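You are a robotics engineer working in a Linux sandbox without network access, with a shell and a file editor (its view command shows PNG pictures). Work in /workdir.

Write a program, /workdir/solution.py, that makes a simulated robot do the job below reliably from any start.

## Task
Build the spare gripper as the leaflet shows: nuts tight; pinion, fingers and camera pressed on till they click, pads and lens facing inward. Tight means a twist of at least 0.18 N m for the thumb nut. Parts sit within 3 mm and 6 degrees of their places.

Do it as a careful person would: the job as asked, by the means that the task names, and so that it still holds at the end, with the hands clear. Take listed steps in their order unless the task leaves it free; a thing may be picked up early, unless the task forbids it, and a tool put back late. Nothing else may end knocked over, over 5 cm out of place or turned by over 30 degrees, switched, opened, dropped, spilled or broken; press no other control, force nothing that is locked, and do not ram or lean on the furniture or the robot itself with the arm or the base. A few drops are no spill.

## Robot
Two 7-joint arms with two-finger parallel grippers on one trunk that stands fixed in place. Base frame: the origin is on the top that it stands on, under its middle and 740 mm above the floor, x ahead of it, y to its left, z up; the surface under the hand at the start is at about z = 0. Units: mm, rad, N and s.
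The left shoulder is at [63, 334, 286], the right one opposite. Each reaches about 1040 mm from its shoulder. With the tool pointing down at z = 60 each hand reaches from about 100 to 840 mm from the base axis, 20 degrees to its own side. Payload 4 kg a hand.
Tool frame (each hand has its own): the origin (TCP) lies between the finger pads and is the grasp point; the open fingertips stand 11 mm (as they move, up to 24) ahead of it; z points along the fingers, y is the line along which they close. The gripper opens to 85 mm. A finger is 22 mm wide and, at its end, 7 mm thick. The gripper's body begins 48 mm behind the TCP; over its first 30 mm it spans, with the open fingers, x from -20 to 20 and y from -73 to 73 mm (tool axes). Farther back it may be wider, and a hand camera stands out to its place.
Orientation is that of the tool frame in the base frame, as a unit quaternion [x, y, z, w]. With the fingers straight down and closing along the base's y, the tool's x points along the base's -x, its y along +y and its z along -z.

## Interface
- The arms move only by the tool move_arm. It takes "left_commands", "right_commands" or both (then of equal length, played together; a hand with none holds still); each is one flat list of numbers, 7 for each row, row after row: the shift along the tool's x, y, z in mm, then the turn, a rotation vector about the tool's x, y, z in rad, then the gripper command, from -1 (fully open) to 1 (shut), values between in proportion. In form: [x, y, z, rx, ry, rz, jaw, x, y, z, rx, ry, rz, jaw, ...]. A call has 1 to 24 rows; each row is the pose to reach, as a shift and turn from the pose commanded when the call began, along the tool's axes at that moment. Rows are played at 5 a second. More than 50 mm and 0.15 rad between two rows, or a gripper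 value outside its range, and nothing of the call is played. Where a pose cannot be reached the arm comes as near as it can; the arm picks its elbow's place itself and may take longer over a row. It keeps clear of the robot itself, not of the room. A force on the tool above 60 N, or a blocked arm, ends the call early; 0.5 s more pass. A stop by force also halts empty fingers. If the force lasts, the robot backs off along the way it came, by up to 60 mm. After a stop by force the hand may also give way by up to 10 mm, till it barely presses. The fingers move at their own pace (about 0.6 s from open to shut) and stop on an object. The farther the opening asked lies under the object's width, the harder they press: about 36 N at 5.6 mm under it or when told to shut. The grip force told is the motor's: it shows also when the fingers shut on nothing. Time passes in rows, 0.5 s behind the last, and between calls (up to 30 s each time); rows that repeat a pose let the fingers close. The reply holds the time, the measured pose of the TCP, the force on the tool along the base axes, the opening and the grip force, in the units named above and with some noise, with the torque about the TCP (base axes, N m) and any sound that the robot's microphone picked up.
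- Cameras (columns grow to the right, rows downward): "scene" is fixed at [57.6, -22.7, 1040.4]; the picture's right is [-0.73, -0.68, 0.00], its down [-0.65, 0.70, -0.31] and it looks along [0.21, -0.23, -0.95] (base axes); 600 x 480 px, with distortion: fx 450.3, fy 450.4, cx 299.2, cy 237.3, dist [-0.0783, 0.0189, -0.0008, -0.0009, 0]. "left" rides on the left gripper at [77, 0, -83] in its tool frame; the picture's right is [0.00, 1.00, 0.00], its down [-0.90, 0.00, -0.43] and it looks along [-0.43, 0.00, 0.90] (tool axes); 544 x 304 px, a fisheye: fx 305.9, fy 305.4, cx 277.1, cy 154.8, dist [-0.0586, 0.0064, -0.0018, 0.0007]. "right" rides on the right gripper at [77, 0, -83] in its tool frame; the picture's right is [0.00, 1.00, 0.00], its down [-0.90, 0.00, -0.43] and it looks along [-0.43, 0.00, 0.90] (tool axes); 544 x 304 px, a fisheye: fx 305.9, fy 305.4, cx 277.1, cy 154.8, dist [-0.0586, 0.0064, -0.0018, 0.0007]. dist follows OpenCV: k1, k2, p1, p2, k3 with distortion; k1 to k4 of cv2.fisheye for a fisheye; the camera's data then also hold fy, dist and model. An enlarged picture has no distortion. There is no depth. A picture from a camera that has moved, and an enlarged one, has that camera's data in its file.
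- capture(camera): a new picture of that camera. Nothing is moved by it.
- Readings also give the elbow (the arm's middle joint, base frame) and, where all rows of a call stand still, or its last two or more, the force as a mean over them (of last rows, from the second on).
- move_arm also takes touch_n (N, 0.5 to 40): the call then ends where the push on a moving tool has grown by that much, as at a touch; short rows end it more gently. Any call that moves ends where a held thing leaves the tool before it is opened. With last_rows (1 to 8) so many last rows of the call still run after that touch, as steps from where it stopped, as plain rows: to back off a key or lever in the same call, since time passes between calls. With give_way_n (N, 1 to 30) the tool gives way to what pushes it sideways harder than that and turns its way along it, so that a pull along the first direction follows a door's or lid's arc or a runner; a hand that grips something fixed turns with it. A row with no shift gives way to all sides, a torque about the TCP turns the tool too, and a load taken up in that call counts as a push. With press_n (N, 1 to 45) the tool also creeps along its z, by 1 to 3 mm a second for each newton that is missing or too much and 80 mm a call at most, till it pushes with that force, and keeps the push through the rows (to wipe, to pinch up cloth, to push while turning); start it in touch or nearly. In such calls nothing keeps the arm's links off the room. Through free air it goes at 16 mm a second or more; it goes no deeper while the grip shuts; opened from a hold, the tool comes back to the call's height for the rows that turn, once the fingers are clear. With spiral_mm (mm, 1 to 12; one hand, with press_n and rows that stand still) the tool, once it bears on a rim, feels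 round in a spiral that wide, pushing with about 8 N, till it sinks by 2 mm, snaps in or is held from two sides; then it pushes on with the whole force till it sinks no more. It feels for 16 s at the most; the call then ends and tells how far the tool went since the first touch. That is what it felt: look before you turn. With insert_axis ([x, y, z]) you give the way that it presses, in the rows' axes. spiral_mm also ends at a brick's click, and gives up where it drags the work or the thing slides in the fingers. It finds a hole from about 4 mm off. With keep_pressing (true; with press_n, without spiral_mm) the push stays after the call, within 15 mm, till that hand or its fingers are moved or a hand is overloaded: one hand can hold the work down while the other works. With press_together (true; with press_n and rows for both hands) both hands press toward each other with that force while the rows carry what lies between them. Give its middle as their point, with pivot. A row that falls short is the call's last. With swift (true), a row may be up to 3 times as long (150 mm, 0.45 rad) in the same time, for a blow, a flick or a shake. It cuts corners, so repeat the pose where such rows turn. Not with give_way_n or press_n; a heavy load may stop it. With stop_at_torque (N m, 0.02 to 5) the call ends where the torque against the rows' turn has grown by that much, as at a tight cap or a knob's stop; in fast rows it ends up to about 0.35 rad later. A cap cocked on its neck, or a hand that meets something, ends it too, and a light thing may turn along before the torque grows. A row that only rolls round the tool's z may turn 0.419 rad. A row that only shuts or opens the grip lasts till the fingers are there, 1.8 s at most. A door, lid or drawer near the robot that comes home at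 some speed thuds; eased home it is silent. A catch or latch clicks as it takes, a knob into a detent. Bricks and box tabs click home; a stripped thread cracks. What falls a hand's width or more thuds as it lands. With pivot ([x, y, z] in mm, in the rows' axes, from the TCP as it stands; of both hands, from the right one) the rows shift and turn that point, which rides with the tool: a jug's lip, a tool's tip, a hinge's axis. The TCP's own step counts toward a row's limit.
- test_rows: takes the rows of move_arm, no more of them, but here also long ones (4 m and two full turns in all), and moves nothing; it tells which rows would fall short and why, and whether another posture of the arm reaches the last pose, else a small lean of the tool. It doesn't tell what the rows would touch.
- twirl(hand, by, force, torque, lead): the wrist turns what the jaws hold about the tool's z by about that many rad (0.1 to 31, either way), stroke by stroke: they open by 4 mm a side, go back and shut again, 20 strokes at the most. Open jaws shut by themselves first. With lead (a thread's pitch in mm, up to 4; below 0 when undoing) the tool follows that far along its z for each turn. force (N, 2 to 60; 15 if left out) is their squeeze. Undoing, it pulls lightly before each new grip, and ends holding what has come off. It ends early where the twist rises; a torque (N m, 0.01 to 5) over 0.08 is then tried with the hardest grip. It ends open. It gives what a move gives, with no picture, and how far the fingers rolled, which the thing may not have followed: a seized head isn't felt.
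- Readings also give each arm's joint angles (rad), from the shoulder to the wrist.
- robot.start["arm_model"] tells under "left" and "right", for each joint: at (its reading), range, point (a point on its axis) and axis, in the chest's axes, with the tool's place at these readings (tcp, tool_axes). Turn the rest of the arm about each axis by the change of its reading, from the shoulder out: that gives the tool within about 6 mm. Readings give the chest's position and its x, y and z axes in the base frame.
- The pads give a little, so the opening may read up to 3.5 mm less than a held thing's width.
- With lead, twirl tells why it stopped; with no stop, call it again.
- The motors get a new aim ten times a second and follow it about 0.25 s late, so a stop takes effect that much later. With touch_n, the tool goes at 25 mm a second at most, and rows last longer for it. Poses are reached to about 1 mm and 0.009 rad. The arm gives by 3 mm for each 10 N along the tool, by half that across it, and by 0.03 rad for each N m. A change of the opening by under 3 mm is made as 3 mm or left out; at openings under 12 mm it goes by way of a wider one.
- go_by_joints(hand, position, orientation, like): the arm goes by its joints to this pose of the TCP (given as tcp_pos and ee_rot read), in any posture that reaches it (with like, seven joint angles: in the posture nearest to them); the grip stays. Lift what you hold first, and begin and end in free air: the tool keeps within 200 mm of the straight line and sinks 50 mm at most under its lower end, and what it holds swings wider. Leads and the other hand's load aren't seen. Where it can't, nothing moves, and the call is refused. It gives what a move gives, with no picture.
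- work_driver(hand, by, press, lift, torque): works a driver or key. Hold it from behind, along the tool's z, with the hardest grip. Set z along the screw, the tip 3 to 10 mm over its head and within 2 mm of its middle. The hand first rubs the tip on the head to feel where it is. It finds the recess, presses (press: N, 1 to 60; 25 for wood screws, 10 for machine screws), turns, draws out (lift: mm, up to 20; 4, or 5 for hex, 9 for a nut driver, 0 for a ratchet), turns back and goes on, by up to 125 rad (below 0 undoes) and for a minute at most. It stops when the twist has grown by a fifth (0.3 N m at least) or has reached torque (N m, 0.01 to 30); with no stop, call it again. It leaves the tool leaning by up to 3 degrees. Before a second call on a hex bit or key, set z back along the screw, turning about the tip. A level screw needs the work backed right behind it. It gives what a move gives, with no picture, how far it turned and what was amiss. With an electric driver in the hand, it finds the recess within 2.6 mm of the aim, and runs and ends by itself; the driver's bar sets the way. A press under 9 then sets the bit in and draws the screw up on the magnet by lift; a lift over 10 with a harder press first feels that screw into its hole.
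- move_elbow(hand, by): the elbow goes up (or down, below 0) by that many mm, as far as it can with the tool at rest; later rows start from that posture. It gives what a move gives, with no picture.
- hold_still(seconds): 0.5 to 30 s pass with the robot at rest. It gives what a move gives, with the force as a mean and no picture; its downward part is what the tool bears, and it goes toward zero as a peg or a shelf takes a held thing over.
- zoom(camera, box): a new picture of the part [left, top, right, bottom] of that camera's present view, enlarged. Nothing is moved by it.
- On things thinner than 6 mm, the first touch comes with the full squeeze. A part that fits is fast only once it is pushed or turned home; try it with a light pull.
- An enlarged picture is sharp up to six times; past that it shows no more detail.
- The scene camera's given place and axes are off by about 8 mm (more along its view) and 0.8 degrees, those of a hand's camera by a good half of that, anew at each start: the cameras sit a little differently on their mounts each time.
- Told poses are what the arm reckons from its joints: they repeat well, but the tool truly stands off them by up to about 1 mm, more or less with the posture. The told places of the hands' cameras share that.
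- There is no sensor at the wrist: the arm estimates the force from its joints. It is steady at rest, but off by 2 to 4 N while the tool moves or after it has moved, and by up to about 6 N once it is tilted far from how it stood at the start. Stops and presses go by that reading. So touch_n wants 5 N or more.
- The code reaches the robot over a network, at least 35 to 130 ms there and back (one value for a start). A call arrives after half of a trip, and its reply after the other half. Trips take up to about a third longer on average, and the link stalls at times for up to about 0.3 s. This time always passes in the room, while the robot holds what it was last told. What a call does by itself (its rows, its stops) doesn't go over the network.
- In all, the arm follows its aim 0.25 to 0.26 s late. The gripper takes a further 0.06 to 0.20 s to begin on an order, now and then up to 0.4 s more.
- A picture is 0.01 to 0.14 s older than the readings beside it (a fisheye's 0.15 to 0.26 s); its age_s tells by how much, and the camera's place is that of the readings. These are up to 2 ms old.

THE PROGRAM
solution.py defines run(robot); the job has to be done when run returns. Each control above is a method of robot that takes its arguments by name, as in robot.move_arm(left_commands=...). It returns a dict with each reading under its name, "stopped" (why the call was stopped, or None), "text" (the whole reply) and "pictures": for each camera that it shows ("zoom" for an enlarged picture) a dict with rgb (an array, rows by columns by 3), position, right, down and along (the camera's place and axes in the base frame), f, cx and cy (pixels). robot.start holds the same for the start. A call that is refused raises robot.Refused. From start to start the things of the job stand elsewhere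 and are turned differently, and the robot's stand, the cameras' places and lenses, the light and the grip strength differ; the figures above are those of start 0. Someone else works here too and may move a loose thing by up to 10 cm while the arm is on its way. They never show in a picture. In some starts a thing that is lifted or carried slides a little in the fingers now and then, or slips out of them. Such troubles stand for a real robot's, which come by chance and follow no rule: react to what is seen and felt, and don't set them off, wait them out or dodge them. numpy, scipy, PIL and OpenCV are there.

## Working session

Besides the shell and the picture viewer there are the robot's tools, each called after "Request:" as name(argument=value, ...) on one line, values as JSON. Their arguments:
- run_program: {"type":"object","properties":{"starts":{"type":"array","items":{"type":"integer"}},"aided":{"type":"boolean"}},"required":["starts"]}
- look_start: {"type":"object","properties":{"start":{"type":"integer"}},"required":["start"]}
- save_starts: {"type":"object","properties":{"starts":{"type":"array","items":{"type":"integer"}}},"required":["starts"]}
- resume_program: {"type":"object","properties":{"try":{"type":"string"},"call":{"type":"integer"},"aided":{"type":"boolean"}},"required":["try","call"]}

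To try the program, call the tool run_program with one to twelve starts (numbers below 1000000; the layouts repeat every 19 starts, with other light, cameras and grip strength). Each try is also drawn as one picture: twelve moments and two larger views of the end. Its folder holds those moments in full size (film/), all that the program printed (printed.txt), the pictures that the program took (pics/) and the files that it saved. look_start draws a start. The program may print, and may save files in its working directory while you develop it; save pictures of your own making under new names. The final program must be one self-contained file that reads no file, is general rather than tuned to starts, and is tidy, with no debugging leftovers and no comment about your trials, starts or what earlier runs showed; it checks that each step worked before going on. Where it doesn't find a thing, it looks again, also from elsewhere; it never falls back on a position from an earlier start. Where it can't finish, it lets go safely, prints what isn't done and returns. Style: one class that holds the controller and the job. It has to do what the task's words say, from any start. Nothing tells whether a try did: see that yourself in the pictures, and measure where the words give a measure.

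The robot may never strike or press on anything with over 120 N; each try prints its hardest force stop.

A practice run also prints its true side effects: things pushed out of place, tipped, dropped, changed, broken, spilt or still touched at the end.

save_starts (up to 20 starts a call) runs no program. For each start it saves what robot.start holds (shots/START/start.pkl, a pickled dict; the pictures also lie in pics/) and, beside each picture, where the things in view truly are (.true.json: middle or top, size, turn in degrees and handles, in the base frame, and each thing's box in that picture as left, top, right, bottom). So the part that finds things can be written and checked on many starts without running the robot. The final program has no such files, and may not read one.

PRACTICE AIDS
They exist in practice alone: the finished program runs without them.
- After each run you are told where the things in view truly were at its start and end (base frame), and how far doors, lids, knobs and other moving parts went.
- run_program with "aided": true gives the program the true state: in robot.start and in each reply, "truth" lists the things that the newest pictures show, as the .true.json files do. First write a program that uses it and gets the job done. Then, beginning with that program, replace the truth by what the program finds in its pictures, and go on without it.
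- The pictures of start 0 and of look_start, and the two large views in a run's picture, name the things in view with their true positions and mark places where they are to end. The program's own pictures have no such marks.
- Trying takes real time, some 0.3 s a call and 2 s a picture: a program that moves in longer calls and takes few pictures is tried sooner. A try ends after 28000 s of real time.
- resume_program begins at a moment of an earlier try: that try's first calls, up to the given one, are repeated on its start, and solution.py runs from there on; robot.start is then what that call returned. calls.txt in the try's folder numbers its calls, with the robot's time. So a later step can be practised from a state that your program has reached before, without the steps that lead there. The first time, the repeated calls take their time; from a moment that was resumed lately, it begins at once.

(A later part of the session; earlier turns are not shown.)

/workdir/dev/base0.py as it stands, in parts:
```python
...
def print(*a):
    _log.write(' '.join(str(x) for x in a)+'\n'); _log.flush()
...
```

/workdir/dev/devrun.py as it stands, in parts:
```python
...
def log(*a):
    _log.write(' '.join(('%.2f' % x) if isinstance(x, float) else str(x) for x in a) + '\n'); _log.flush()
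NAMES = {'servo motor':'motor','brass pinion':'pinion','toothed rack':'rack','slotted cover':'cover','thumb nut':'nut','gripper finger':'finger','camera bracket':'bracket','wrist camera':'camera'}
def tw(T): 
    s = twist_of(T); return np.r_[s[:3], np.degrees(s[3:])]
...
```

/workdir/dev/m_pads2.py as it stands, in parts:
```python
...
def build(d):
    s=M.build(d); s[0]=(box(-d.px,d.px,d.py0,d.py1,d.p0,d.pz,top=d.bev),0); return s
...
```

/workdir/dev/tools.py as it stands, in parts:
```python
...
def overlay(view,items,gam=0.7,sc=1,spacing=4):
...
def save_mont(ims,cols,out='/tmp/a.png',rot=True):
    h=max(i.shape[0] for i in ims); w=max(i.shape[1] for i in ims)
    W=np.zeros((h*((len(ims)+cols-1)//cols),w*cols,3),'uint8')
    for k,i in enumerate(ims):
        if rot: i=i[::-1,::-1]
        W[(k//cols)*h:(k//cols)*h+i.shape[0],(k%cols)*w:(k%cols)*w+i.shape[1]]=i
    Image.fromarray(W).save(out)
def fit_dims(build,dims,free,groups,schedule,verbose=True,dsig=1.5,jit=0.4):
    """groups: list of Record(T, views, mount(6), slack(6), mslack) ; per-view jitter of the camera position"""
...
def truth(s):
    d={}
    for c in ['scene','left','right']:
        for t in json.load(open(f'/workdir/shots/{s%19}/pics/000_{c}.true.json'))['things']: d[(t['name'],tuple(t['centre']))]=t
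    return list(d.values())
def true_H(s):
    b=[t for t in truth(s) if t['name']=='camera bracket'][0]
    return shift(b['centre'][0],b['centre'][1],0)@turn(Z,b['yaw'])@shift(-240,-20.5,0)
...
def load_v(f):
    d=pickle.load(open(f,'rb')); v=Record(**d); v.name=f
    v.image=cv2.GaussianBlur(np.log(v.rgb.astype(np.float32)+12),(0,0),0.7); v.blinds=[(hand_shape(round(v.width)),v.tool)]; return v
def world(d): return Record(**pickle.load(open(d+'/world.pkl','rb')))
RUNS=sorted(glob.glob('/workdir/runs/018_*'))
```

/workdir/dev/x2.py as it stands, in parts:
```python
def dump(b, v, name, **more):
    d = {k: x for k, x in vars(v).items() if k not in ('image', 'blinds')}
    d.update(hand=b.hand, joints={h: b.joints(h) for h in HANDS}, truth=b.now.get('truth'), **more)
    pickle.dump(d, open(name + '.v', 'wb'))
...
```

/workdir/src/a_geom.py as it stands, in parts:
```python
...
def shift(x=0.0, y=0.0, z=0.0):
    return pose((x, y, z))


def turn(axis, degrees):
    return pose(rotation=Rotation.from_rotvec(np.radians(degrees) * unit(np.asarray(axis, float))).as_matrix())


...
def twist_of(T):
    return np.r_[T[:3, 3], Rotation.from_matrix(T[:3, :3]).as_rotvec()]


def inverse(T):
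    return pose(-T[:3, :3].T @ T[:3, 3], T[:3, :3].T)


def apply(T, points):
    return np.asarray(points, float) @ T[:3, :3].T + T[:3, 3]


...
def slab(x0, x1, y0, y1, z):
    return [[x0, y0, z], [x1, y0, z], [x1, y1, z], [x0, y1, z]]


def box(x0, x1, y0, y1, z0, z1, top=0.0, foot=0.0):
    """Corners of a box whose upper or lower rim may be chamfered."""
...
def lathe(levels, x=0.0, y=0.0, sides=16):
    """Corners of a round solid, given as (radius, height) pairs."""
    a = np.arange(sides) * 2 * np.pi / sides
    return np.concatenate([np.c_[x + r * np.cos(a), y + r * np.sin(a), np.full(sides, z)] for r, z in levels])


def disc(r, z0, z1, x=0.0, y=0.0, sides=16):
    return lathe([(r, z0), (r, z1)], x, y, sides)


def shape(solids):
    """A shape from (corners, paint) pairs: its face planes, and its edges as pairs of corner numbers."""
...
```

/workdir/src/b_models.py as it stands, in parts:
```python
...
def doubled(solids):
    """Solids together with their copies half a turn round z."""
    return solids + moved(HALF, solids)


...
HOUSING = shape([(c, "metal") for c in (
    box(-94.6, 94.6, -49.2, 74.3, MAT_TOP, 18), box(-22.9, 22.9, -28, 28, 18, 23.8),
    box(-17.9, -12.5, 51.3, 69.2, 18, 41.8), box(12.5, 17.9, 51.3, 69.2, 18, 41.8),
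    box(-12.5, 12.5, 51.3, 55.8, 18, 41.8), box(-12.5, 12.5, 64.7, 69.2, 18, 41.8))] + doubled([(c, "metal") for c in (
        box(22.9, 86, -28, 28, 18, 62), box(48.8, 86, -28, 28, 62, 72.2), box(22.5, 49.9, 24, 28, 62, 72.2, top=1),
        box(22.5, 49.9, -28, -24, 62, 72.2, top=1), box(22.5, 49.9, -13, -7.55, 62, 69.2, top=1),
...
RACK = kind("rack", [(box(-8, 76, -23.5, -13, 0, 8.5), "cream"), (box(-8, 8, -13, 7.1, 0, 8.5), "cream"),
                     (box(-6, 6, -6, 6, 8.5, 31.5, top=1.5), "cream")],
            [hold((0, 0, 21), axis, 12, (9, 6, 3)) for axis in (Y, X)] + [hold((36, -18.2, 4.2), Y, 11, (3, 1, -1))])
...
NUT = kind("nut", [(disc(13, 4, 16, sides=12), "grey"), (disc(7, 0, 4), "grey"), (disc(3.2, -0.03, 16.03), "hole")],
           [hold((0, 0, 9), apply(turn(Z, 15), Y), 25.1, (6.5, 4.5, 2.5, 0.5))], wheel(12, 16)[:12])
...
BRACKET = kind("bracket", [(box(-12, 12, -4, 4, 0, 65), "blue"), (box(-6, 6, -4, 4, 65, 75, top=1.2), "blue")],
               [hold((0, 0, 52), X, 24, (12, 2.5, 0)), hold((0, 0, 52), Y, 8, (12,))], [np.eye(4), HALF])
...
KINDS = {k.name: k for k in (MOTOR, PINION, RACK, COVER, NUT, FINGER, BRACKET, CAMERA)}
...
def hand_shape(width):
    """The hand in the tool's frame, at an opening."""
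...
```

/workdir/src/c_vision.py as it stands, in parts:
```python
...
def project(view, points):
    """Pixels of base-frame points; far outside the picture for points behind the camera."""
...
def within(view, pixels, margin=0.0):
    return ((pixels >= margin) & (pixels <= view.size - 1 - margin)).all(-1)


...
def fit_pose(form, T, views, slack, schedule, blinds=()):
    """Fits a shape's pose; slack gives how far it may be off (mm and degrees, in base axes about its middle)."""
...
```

View /tmp/a.png

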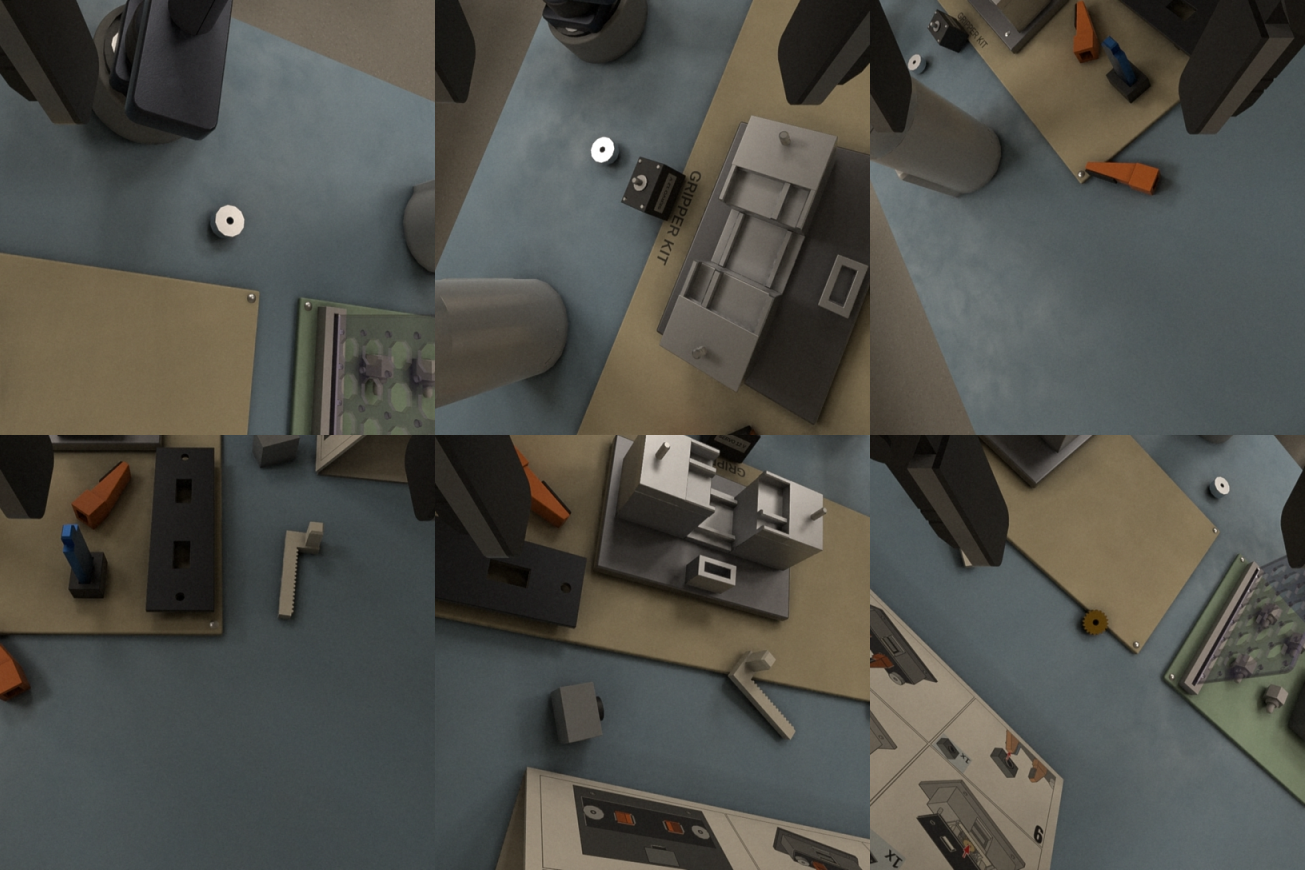

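```bash
cd /workdir && cat dev/m_parts.py | head -30; cat > /tmp/t.py <<'E'
exec(open('/workdir/dev/tools.py').read())
ims=[]
for f in sorted(glob.glob('/workdir/runs/018_*/p*_nut.v'))[:40:2]:
    v=load_v(f); c=project(v,apply(v.guess,NUT.form.middle)).astype(int); c=np.clip(c,140,544-140)
    im=v.rgb[c[1]-140:c[1]+140,c[0]-140:c[0]+140]; ims.append(cv2.resize((255*(im/255.)**.7).astype('uint8'),None,fx=.9,fy=.9))
save_mont(ims[:18],6)
E
python /tmp/t.py
```

```text
from tools import *
def V(run,ks): return [load_view(f'/workdir/runs/{run}/pics/{k:03d}_zoom.png') for k in ks]
def G(T,views,m=np.zeros(6),ms=1,slack=[5,5,3,.01,.01,3]): return Record(T=T,views=views,mount=np.array(m,float),mount0=np.array(m,float),slack=slack,ms=ms)
ims=[]
def go(name,build,dims,fixed,groups,show,pre=[5,3,2,1]):
    print(name); fit_dims(build,dims,[],groups,pre,jit=.5,verbose=False)
    dims=fit_dims(build,dims,[k for k in dims if k not in fixed],groups,[1.5,1,.7,.5,.3,.2],jit=.6)
    f=shape(build(Record(**dims)))
    for gi,vi in show: ims.append(overlay(groups[gi].views[vi],[(f,groups[gi].T)]))
    return groups
m16=np.r_[-2.4,-2.8,-3.5,np.radians([-.3,.07,.1])]
def motor(d):
    s=[(box(-22,22,-15,15,0,d.h,foot=d.f),0),(disc(d.br,d.h,d.bh),1),(lathe([(d.r,d.bh),(d.r,d.sh-1),(d.r-1,d.sh)]),1)]
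    for g in (1,-1): s.append((box(-d.lx,d.lx,*sorted((g*15,g*15.05)),d.l0,d.l1),2))
    return s
g=go('motor',motor,dict(h=35,f=1.5,br=7,bh=37,r=3,sh=46,lx=17,l0=12,l1=24),[],[G(shift(459,106,0)@turn(Z,30),V('005_start1',[8,16,23,30,37]))],[(0,2)])
mL=g[0].mount
def pinion(d):
    s=[(disc(d.r0,0,d.h,sides=20),0),(disc(d.b,d.h,d.h+.03),1)]
    for k in range(20): s.append((apply(turn(Z,18*k),[[x,y,z] for z in (0,d.h) for x,y in ((d.r0-.3,-d.w0),(d.r0-.3,d.w0),(d.r1,d.w1),(d.r1,-d.w1))]),0))
    return s
go('pinion',pinion,dict(r0=11.3,r1=13,h=9,b=3.1,w0=1.3,w1=.45),[],[G(shift(363,92,6)@turn(Z,161),V('005_start1',[44,52]),mL,.1,[5,5,.3,.01,.01,9])],[(0,1)],[3,2,1,.5])
def rack(d):
    return [(box(d.x0,d.x0+84,d.y0,d.y1,0,d.h),0),(box(d.x0,d.x1,d.y1,d.y2,0,d.h),0),(box(-d.px,d.px,-d.py,d.py,d.h,d.ph,top=d.c),0)]
g=go('rack',rack,dict(x0=-8,x1=8,y0=-23.5,y1=-13,y2=6,h=8,px=6,py=6,ph=32,c=1.5),[],[G(shift(406,-91,20)@turn(Z,-168)@turn(Y,-5)@shift(-34,8.5,-16),V('005_start1',[69,76,83,90]),slack=[5,5,3,3,3,3])],[(0,0),(0,2)])
mR=g[0].mount
def finger(d):
    return [(box(-d.b,d.b,-d.by,d.by,0,d.h),0),(np.array(slab(d.x0,d.x1,-d.y,d.y,d.h)+slab(d.x2,d.x1,-d.y,d.y,d.L)),0),(box(d.x1,d.x3,-d.py,d.py,d.p0,d.p1),1)]
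go('finger',finger,dict(b=11,by=11,h=21,x0=-11,x1=9,y=9,x2=2,L=68,x3=12,py=8.5,p0=35,p1=67),[],[G(shift(211,-257,16)@turn(Z,70)@turn(X,92)@shift(-.5,0,-34),V('007_start16',[62,70,77]),m16,.1,[5,5,3,3,3,3])],[(0,0),(0,1),(0,2)])
def camera(d):
```

View /tmp/a.png

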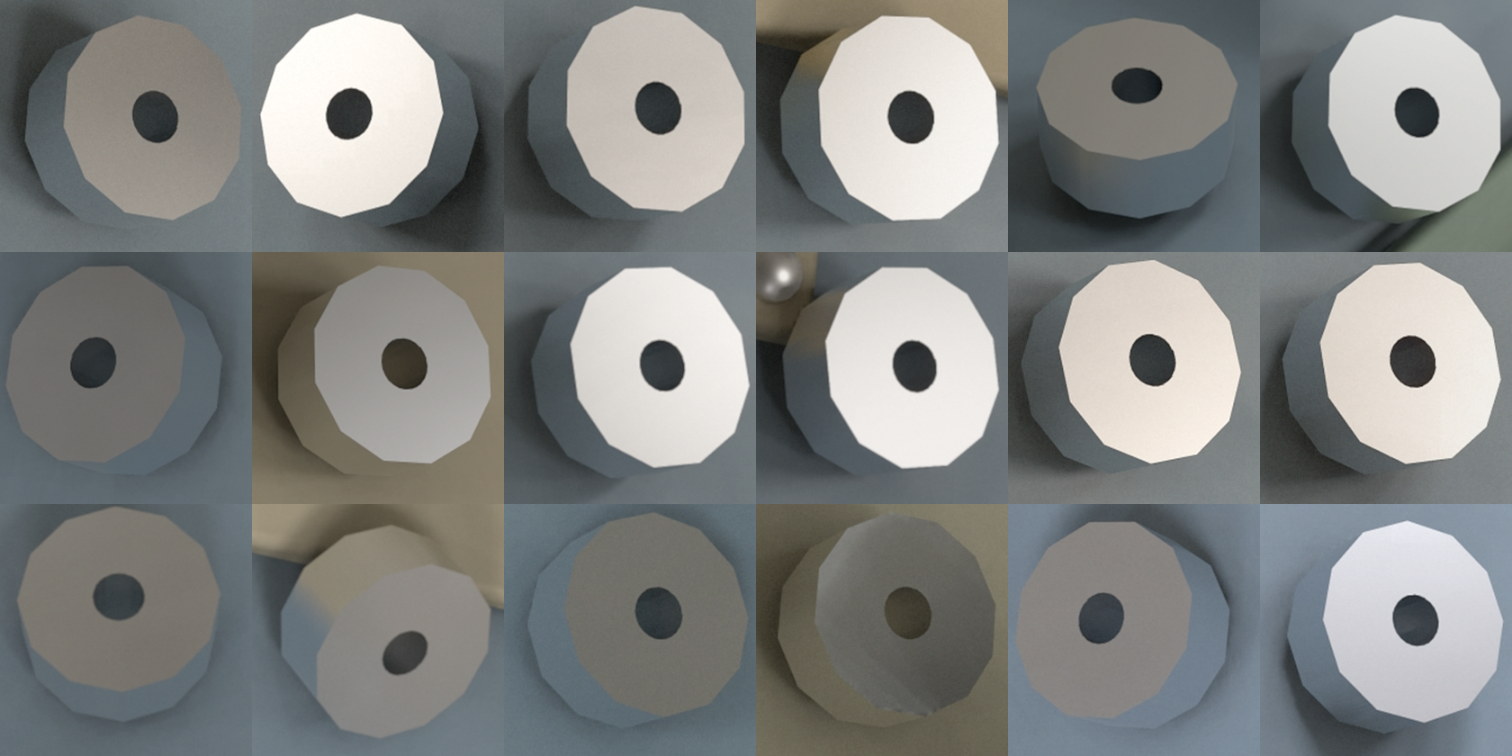

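```bash
cd /workdir && cat > dev/m_gather.py <<'E'
exec(open('/workdir/dev/tools.py').read())
NAMES = {'servo motor':'motor','brass pinion':'pinion','toothed rack':'rack','slotted cover':'cover','thumb nut':'nut','gripper finger':'finger','camera bracket':'bracket','wrist camera':'camera'}
out={}
for d in RUNS:
    W=world(d)
    for f in sorted(glob.glob(d+'/p*_1_*.v')):
        k=KINDS[f.split('_')[-1][:-2]]; fs=[f.replace('_1_','_0_'),f]; V=[load_v(x) for x in fs]
        c=apply(V[0].guess,k.form.middle)
        ts=[t for t in V[1].truth if NAMES.get(t['name'])==k.name and np.linalg.norm(t['centre']-c)<3]
        if not ts: print('moved',f); continue
        t=ts[0]; T=shift(*t['centre'])@turn(Z,t['yaw'])
        tl=[np.eye(4)] if t['tilt']<3 else [turn([np.cos(a),np.sin(a),0],t['tilt']) for a in np.radians(np.arange(0,360,30))]
        R=[fit_pose(k.look,T@x@shift(*-k.form.middle),V,[2,2,2,5,5,5],(3,2,1,.6,.4),[(HOUSING,W.H)]) for x in tl]
        T,sh=max(R,key=lambda r:r[1]); out[f]=(k.name,fs,T,sh,t)
pickle.dump(out,open('/workdir/dev/poses.pkl','wb'))
for n in KINDS: print(n,np.array([o[3] for o in out.values() if o[0]==n]))
E
time python dev/m_gather.py
```

```text
motor [0.85 0.74 0.77 0.8  0.77 0.76 0.75 0.8  0.84 0.78]
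pinion [0.51 0.83 0.81 0.87 0.85 0.86 0.82 0.51 0.88 0.74]
rack [0.77 0.79 0.7  0.72 0.82 0.81 0.79 0.78 0.8  0.72 0.75 0.77 0.75 0.78 0.82 0.71 0.73 0.81 0.76]
cover [0.89 0.82 0.89 0.93 0.84 0.85 0.88 0.85 0.92 0.89]
nut [0.86 0.78 0.74 0.8  0.85 0.9  0.88 0.83 0.9  0.84 0.71 0.87 0.84 0.75 0.83 0.75 0.87 0.88 0.72 0.87]
finger [0.79 0.77 0.71 0.73 0.76 0.9  0.81 0.85 0.8  0.78 0.79 0.7  0.77 0.78 0.82 0.77 0.7  0.79 0.8  0.83]
bracket [0.69 0.57 0.75 0.74 0.72 0.64 0.64 0.74 0.73 0.75]
camera [0.89 0.82 0.84 0.78 0.83 0.72 0.79 0.84 0.81 0.64]
real	0m35.013s
user	0m38.812s
sys	0m0.267s
```

```bash
cd /workdir && cat > dev/m_dims.py <<'E'
exec(open('/workdir/dev/tools.py').read())
P=pickle.load(open('/workdir/dev/poses.pkl','rb'))
def groups(name,least=.66):
    G=[]
    for n,fs,T,sh,t in P.values():
        if n==name and sh>least:
            V=[load_v(f) for f in fs]
            for v in V: v.told=v.T
            G.append(Record(T=T,views=V,mount=np.zeros(6),slack=[2,2,2,2,2,2],ms=.02))
    return G[:14]
ims=[]
def go(name,build,dims,fixed=(),show=(0,)):
    G=groups(name); import io,contextlib; b=io.StringIO()
    with contextlib.redirect_stdout(b): dims=fit_dims(build,dims,[k for k in dims if k not in fixed],G,[1,.7,.5,.3,.25,.2],jit=.5)
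    print(name,b.getvalue().split('\n')[0]); f=shape(build(Record(**dims)))
    print('   lowest',np.array([apply(g.T,f.corners)[:,2].min() for g in G]))
    for i in show: ims.append(overlay(G[i].views[0],[(f,G[i].T)]))
def motor(d):
    s=[(box(-d.x,d.x,-d.y,d.y,0,d.h,foot=d.f),0),(disc(d.br,d.h,d.bh),1),(lathe([(d.r,d.bh),(d.r,d.sh-d.c),(d.r-d.c,d.sh)]),1)]
    return s+doubled([(box(-d.lx,d.lx,d.y,d.y+.05,d.l0,d.l1),2)])
def pinion(d):
    s=[(disc(d.r0,0,d.h,sides=20),0),(disc(d.b,-.03,d.h+.03),1)]
    for k in range(20): s.append((apply(turn(Z,18*k),[[x,y,z] for z in (0,d.h) for x,y in ((d.r0-.3,-d.w0),(d.r0-.3,d.w0),(d.r1,d.w1),(d.r1,-d.w1))]),0))
    return s
def rack(d):
    return [(box(d.x0,d.L,d.y0,d.y1,0,d.h),0),(box(d.x0,d.x1,d.y1,d.y2,0,d.h),0),(box(-d.px,d.px,-d.py,d.py,d.h,d.ph,top=d.c),0)]
def finger(d):
    return [(box(-d.b,d.b,-d.by,d.by,0,d.h),0),(np.array(slab(d.x0,d.x1,-d.y,d.y,d.h)+slab(d.x2,d.x1,-d.y,d.y,d.L)),0),(box(d.x1,d.x3,-d.py,d.py,d.p0,d.p1),1)]
def nut(d): return [(disc(d.r,d.z0,16,sides=12),0),(disc(d.b,d.z0-.03,16.03),1)]
def cover(d): return [(box(-d.x,d.x,-d.y,d.y,0,d.h),0)]+doubled([(disc(d.r,-.03,d.h+.03,x=d.sx),1),(box(d.a,d.b,-d.w,d.w,-.03,d.h+.03),1)])
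def bracket(d): return [(box(-d.x,d.x,-d.y,d.y,15,d.h),0),(box(-d.x2,d.x2,-d.y2,d.y2,d.h,75,top=d.c),0)]
def camera(d): return [(box(-d.x,d.x,-d.y,d.y,0,d.h),0),(apply(shift(z=d.lz)@turn(X,90),disc(d.r,d.y,d.l,sides=24)),1)]
if __name__=='__main__':
    go('motor',motor,dict(x=22,y=15,h=36,f=1.3,br=7,bh=38,r=3,sh=46.5,c=1,lx=17,l0=13.5,l1=25.5))
    go('pinion',pinion,dict(r0=11.4,r1=13.1,h=9,b=3.15,w0=1.45,w1=.53))
    go('rack',rack,dict(x0=-8,L=76,x1=8,y0=-23.5,y1=-13,y2=7.1,h=8.5,px=6,py=6,ph=31.5,c=1.5))
    go('finger',finger,dict(b=11,by=11,h=21,x0=-11,x1=9,y=8.85,x2=1.9,L=67.6,x3=12,py=8.4,p0=35.8,p1=66.7))
    go('nut',nut,dict(r=13,z0=4,b=3.2))
    go('cover',cover,dict(x=86,y=28,h=5,r=3.8,sx=74.4,a=20.5,b=48,w=7.1))
    go('bracket',bracket,dict(x=12,y=4,h=65,x2=6,y2=4,c=1.2))
    go('camera',camera,dict(x=19,y=12,h=30,lz=17.8,r=9.1,l=17))
    save_mont([cv2.resize(i,None,fx=.75,fy=.75,interpolation=cv2.INTER_AREA) for i in ims],4)
E
time python dev/m_dims.py
```

```text
motor share 0.86 x=22.04 y=15.05 h=35.58 f=2.25 br=7.12 bh=38.59 r=2.99 sh=46.80 c=0.96 lx=17.13 l0=13.72 l1=26.05
   lowest [ 0.09 -0.27 -0.79 -0.57 -0.28  5.45 -0.32 -0.59  0.33  0.15]
pinion share 0.91 r0=11.63 r1=13.29 h=8.99 b=3.31 w0=1.46 w1=0.54
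   lowest [6.32 6.52 0.08 6.34 0.64 0.64 0.51 0.18]
rack share 0.82 x0=-8.09 L=76.22 x1=8.14 y0=-23.63 y1=-13.21 y2=7.09 h=8.16 px=6.06 py=6.07 ph=30.65 c=1.68
   lowest [1.38 1.22 1.3  7.25 1.24 1.18 0.94 0.76 1.48 1.1  0.88 1.96 7.87 1.4 ]
finger share 0.90 b=10.92 by=10.86 h=20.80 x0=-10.83 x1=8.88 y=8.62 x2=2.13 L=67.72 x3=11.70 py=8.42 p0=36.31 p1=66.63
   lowest [-0.27  5.69 -0.5   0.35  5.77  0.13 -0.08  5.57  5.91  6.01  0.16  4.49  0.31  0.03]
nut share 0.95 r=13.10 z0=4.92 b=3.32
   lowest [ 4.86  5.11  4.97  4.21  4.9   4.79  4.69 10.44  4.97  4.64  4.79  4.73  5.88  0.1 ]
cover share 0.92 x=86.06 y=27.78 h=5.21 r=3.82 sx=74.01 a=20.44 b=47.66 w=7.36
   lowest [17.41 17.37 17.   16.89 17.02 17.56 17.29 17.46 17.2  17.33]
bracket share 0.79 x=11.99 y=4.02 h=65.42 x2=6.03 y2=3.98 c=1.34
   lowest [24.18 23.82 24.25 23.59 23.92 24.39 24.37]
camera share 0.86 x=18.89 y=11.90 h=29.83 lz=18.02 r=8.95 l=17.00
   lowest [ 0.37  5.86 -0.36  0.36  0.02 -0.62  0.09 -0.23  0.57]
real	0m11.951s
user	0m13.361s
sys	0m0.291s
```

View /tmp/a.png

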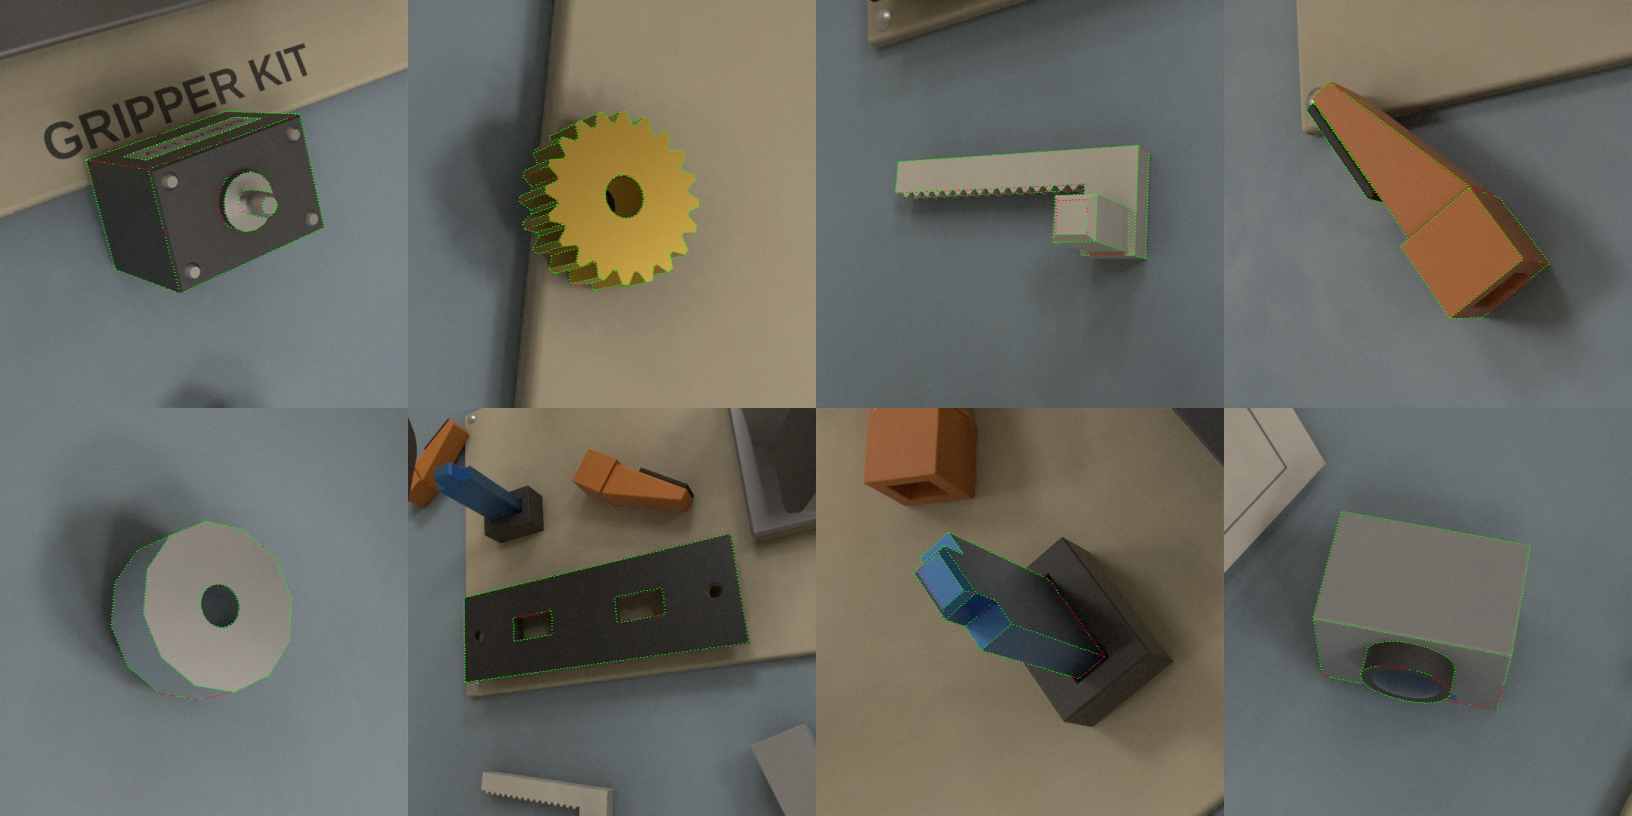

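```bash
cd /workdir && cat > /tmp/t.py <<'E'
exec(open('/workdir/dev/tools.py').read())
for t in truth(1): print(t['name'],t['size'],end='; ')
P=pickle.load(open('/workdir/dev/poses.pkl','rb'))
ims=[]
def crop(f,T,k,r=150,pt=None):
    v=load_v(f); c=project(v,apply(T,k.form.middle if pt is None else pt)).astype(int); c=np.clip(c,r,544-r)
    im=v.rgb[c[1]-r:c[1]+r,c[0]-r:c[0]+r]; ims.append(cv2.resize((255*(im/255.)**.55).astype('uint8'),(330,330),interpolation=cv2.INTER_CUBIC))
L=[p for p in P.values() if p[0]=='bracket']
for p in L[1:5]: crop(p[1][1],p[2],BRACKET,110,[0,0,62])
L=[p for p in P.values() if p[0]=='nut' and p[4]['tilt']>10]
for p in L[:1]: crop(p[1][0],p[2],NUT); crop(p[1][1],p[2],NUT)
L=[p for p in P.values() if p[0]=='rack' and p[4]['tilt']>5]
for p in L[:2]: crop(p[1][1],p[2],RACK,130,[10,-10,8])
save_mont(ims,4)
E
python /tmp/t.py
```

```text
servo motor [44.0, 30.0, 46.0]; toothed rack [84.0, 30.0, 32.0]; toothed rack [84.0, 30.0, 32.0]; slotted cover [172.0, 56.0, 5.0]; camera bracket [24.0, 8.0, 75.0]; thumb nut [26.0, 26.0, 16.0]; gripper finger [23.0, 22.0, 68.0]; thumb nut [26.0, 26.0, 16.0]; gripper finger [23.0, 22.0, 68.0]; brass pinion [26.0, 26.0, 9.0]; wrist camera [38.0, 29.0, 30.0]; gripper leaflet [420.0, 193.0, 265.0]; small peg board [196.0, 140.0, 7.0]; gripper housing [190.0, 125.0, 81.0]; 
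```

View /tmp/a.png

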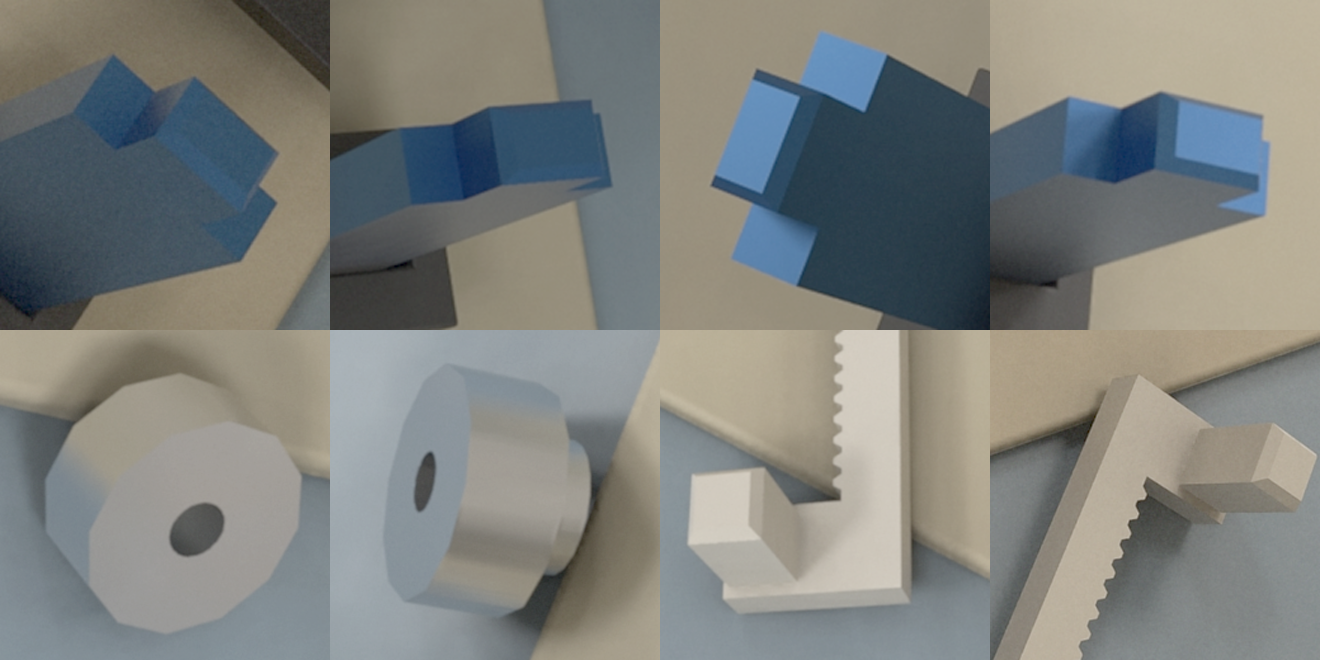

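```bash
cd /workdir && cat > /tmp/t.py <<'E'
__name__='x'
exec(open('/workdir/dev/m_dims.py').read())
def peg(x,y,z0,z1,inset,rise): return np.array(slab(-x,x,-y,y,z0)+slab(-x,x,-y,y,z1-rise)+slab(inset-x,x-inset,inset-y,y-inset,z1))
def rack(d):
    s=[(box(d.x0,d.L,d.y0,d.y1,d.z0,d.h),0),(box(d.x0,d.x1,d.y1,d.y2,d.z0,d.h),0),(peg(d.px,d.py,d.h,d.ph,d.c,d.cr),0)]
    return s+[(np.array([[d.t0+k*d.p+x,y,z] for z in (d.z0,d.h) for x,y in ((-d.w0,d.y1),(d.w0,d.y1),(d.w1,d.yt),(-d.w1,d.yt))]),0) for k in range(17)]
def bracket(d): return [(box(-d.x,d.x,-d.y,d.y,15,d.h),0),(peg(d.x2,d.y2,d.h,75,d.c,d.cr),0)]
def motor(d):
    s=[(np.array(slab(-d.x,d.x,-d.y,d.y,d.h)+slab(-d.x,d.x,-d.y,d.y,d.fr)+slab(d.f-d.x,d.x-d.f,d.f-d.y,d.y-d.f,0)),0),(disc(d.br,d.h,d.bh),1),(lathe([(d.r,d.bh),(d.r,d.sh-d.cr),(d.r-d.c,d.sh)]),1)]
    return s+doubled([(box(-d.lx,d.lx,d.y,d.y+.05,d.l0,d.l1),2)])
for t0 in (11,12.2,13.4):
    go('rack',rack,dict(x0=-8,L=76,x1=8,y0=-23.5,y1=-13.4,y2=7.1,h=8.2,z0=0,px=6,py=6,ph=31,c=1.7,cr=3,t0=t0,p=3.77,w0=1.4,w1=.5,yt=-11.5),['z0','p'],show=(1,) )
go('bracket',bracket,dict(x=12,y=4,h=65.4,x2=6,y2=4,c=1.3,cr=2.5),show=(2,))
go('motor',motor,dict(x=22,y=15,h=35.5,f=2,fr=2.5,br=7,bh=38.5,r=3,sh=46.5,c=1,cr=1.5,lx=17,l0=13.7,l1=26),show=(2,5))
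save_mont([cv2.resize(i,None,fx=.9,fy=.9,interpolation=cv2.INTER_AREA) for i in ims],3)
E
python /tmp/t.py
```

```text
rack share 0.75 x0=-8.10 L=76.28 x1=8.14 y0=-23.67 y1=-13.26 y2=7.08 h=8.16 px=6.06 py=6.03 ph=31.27 c=1.46 cr=2.30 t0=11.04 w0=1.03 w1=0.15 yt=-11.88
   lowest [1.34 1.04 1.   6.94 0.95 0.92 0.64 0.76 1.42 0.97 0.72 1.88 7.64 1.33]
rack share 0.73 x0=-8.10 L=76.32 x1=8.15 y0=-23.66 y1=-13.27 y2=7.09 h=8.15 px=6.07 py=6.04 ph=31.27 c=1.47 cr=2.30 t0=11.83 w0=1.44 w1=0.01 yt=-11.88
   lowest [1.2  0.99 0.8  6.91 0.89 0.81 0.55 0.69 1.41 0.97 0.63 1.83 7.6  1.33]
rack share 0.73 x0=-8.09 L=76.15 x1=8.13 y0=-23.62 y1=-13.22 y2=7.06 h=8.15 px=6.05 py=6.02 ph=31.23 c=1.46 cr=2.30 t0=13.22 w0=1.28 w1=0.17 yt=-11.79
   lowest [1.75 1.43 1.41 7.31 1.32 1.39 1.04 1.17 1.71 1.34 1.   2.23 8.05 1.8 ]
bracket share 0.81 x=11.99 y=4.02 h=64.94 x2=5.99 y2=3.98 c=1.15 cr=1.83
   lowest [24.6  24.23 24.59 24.   24.49 24.69 24.77]
motor share 0.87 x=22.05 y=15.05 h=35.88 f=1.62 fr=2.81 br=7.12 bh=38.90 r=3.01 sh=47.20 c=0.96 cr=1.44 lx=17.15 l0=13.98 l1=26.32
   lowest [-0.34 -0.55 -1.06 -0.8  -0.64  5.21 -0.56 -0.83 -0.09 -0.16]
```

View /tmp/a.png

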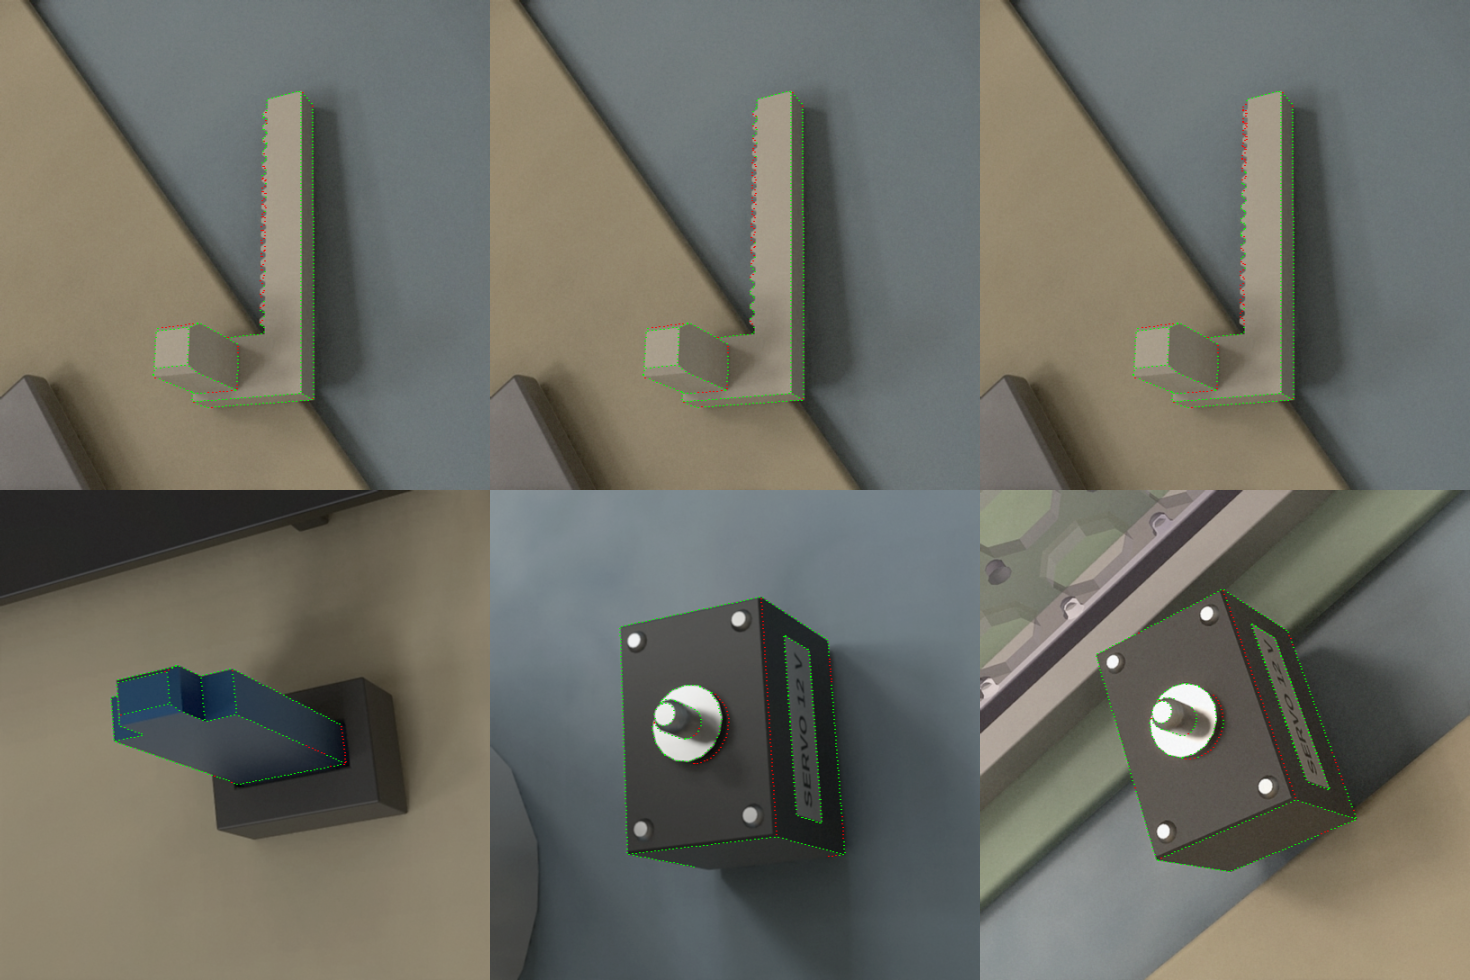

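```bash
cd /workdir && cat > /tmp/t.py <<'E'
__name__='x'
exec(open('/workdir/dev/m_dims.py').read())
def finger(d):
    return [(box(-d.b,d.b,-d.by,d.by,0,d.h),0),(np.array(slab(d.x0,d.x1,-d.y,d.y,d.h)+slab(d.x2,d.x1,-d.y,d.y,d.L)),0),(box(d.x1,d.x3,-d.py,d.py,d.p0,d.p1),1),(box(-d.s,d.s,-d.s,d.s,-.03,1),1)]
go('finger',finger,dict(b=10.9,by=10.9,h=20.8,x0=-10.85,x1=8.9,y=8.62,x2=2.1,L=67.7,x3=11.7,py=8.4,p0=36.3,p1=66.6,s=6.8),show=(0,))
def housing(d):
    s=[box(-d.px,d.px,d.y0,d.y1,6,d.z1),box(-d.ix,d.ix,-d.w,d.w,d.z1,d.z2),
       box(-d.so,-d.si,d.a0,d.a3,d.z1,d.sz),box(d.si,d.so,d.a0,d.a3,d.z1,d.sz),box(-d.si,d.si,d.a0,d.a1,d.z1,d.sz),box(-d.si,d.si,d.a2,d.a3,d.z1,d.sz)]
    t=[box(d.ix,d.ox,-d.w,d.w,d.z1,d.z3),box(d.cx,d.ox,-d.w,d.w,d.z3,d.z4),box(d.rx,d.cx+1.1,d.wi,d.w,d.z3,d.z4,top=d.c),box(d.rx,d.cx+1.1,-d.w,-d.wi,d.z3,d.z4,top=d.c),
       box(d.rx,d.cx+1.1,d.g0,d.g1,d.z3,d.gz,top=d.c),box(-d.ix,d.ix,d.r0,d.r1,d.z2,d.rz,top=d.c2),lathe([(d.sr,d.z4),(d.sr,d.top-1),(d.sr-1,d.top)],x=d.sx)]
    return [(c,0) for c in s]+doubled([(c,0) for c in t])
dims=dict(px=94.6,y0=-49.2,y1=74.3,z1=18,ix=22.9,w=28,z2=23.8,so=17.9,si=12.5,a0=51.3,a1=55.8,a2=64.7,a3=69.2,sz=41.8,ox=86,z3=62,cx=48.8,z4=72.2,rx=22.5,wi=24,c=1,g0=-13,g1=-7.55,gz=69.2,r0=15.5,r1=20.6,rz=30.7,c2=1,sr=3,top=87.5,sx=74.4)
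G=[]
for d in RUNS:
    W=world(d); V=[]
    for f in sorted(glob.glob(d+'/f001*.view')):
        v=Record(**pickle.load(open(f,'rb'))[0]); v.image=cv2.GaussianBlur(np.log(v.rgb.astype(np.float32)+12),(0,0),0.7); v.blinds=[(hand_shape(85),v.tool)]; V.append(v)
    for f in sorted(glob.glob(d+'/s*_zoom.v')+glob.glob(d+'/p*.v')):
        v=load_v(f)
        if within(v,project(v,apply(W.H,HOUSING.corners))).mean()>.5: V.append(v)
    for v in V: v.told=v.T
    G.append(Record(T=W.H,views=V,mount=np.zeros(6),slack=[2,2,2,.1,.1,1],ms=.02))
print([len(g.views) for g in G])
import io,contextlib; b=io.StringIO()
with contextlib.redirect_stdout(b): dims=fit_dims(housing,dims,[k for k in dims if k not in('z4',)],G,[1,.7,.5,.4,.4],jit=.5)
print(b.getvalue().split('\n')[0]); f=shape(housing(Record(**dims)))
print(np.array([tw[:3] for tw in [twist_of(inverse(true_H(int(d.split('start')[-1])))@g.T) for d,g in zip(RUNS,G)]]).T)
for g in G[:2]: ims.append(overlay(g.views[0],[(f,g.T)]))
save_mont(ims,3)
E
python /tmp/t.py
```

```text
finger share 0.89 b=10.92 by=10.86 h=20.81 x0=-10.83 x1=8.88 y=8.62 x2=2.13 L=67.73 x3=11.70 py=8.42 p0=36.32 p1=66.64 s=6.43
   lowest [-0.26  5.67 -0.54  0.33  5.75  0.11 -0.1   5.68  5.99  6.    0.13  4.5   0.29  0.04]
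[4, 4, 4, 4, 4, 4, 4, 4, 4, 4]
share 0.81 px=94.60 y0=-49.33 y1=73.94 z1=18.58 ix=22.90 w=27.97 z2=23.25 so=17.98 si=12.40 a0=51.08 a1=55.76 a2=64.40 a3=69.17 sz=41.81 ox=86.00 z3=61.57 cx=48.78 rx=23.04 wi=24.39 c=0.09 g0=-12.14 g1=-8.40 gz=69.23 r0=16.27 r1=19.74 rz=30.62 c2=0.05 sr=2.95 top=87.50? sx=74.25
[[-0.24 -0.43 -0.53 -0.48  0.47  0.52 -0.51 -0.24 -1.13 -0.5 ]
 [ 0.28  0.39  1.13  0.44  0.29  0.43  1.5   0.17 -0.9   0.82]
 [-0.4  -0.52 -0.89 -0.58 -0.63 -0.88  0.07 -0.4  -0.61 -0.38]]
```

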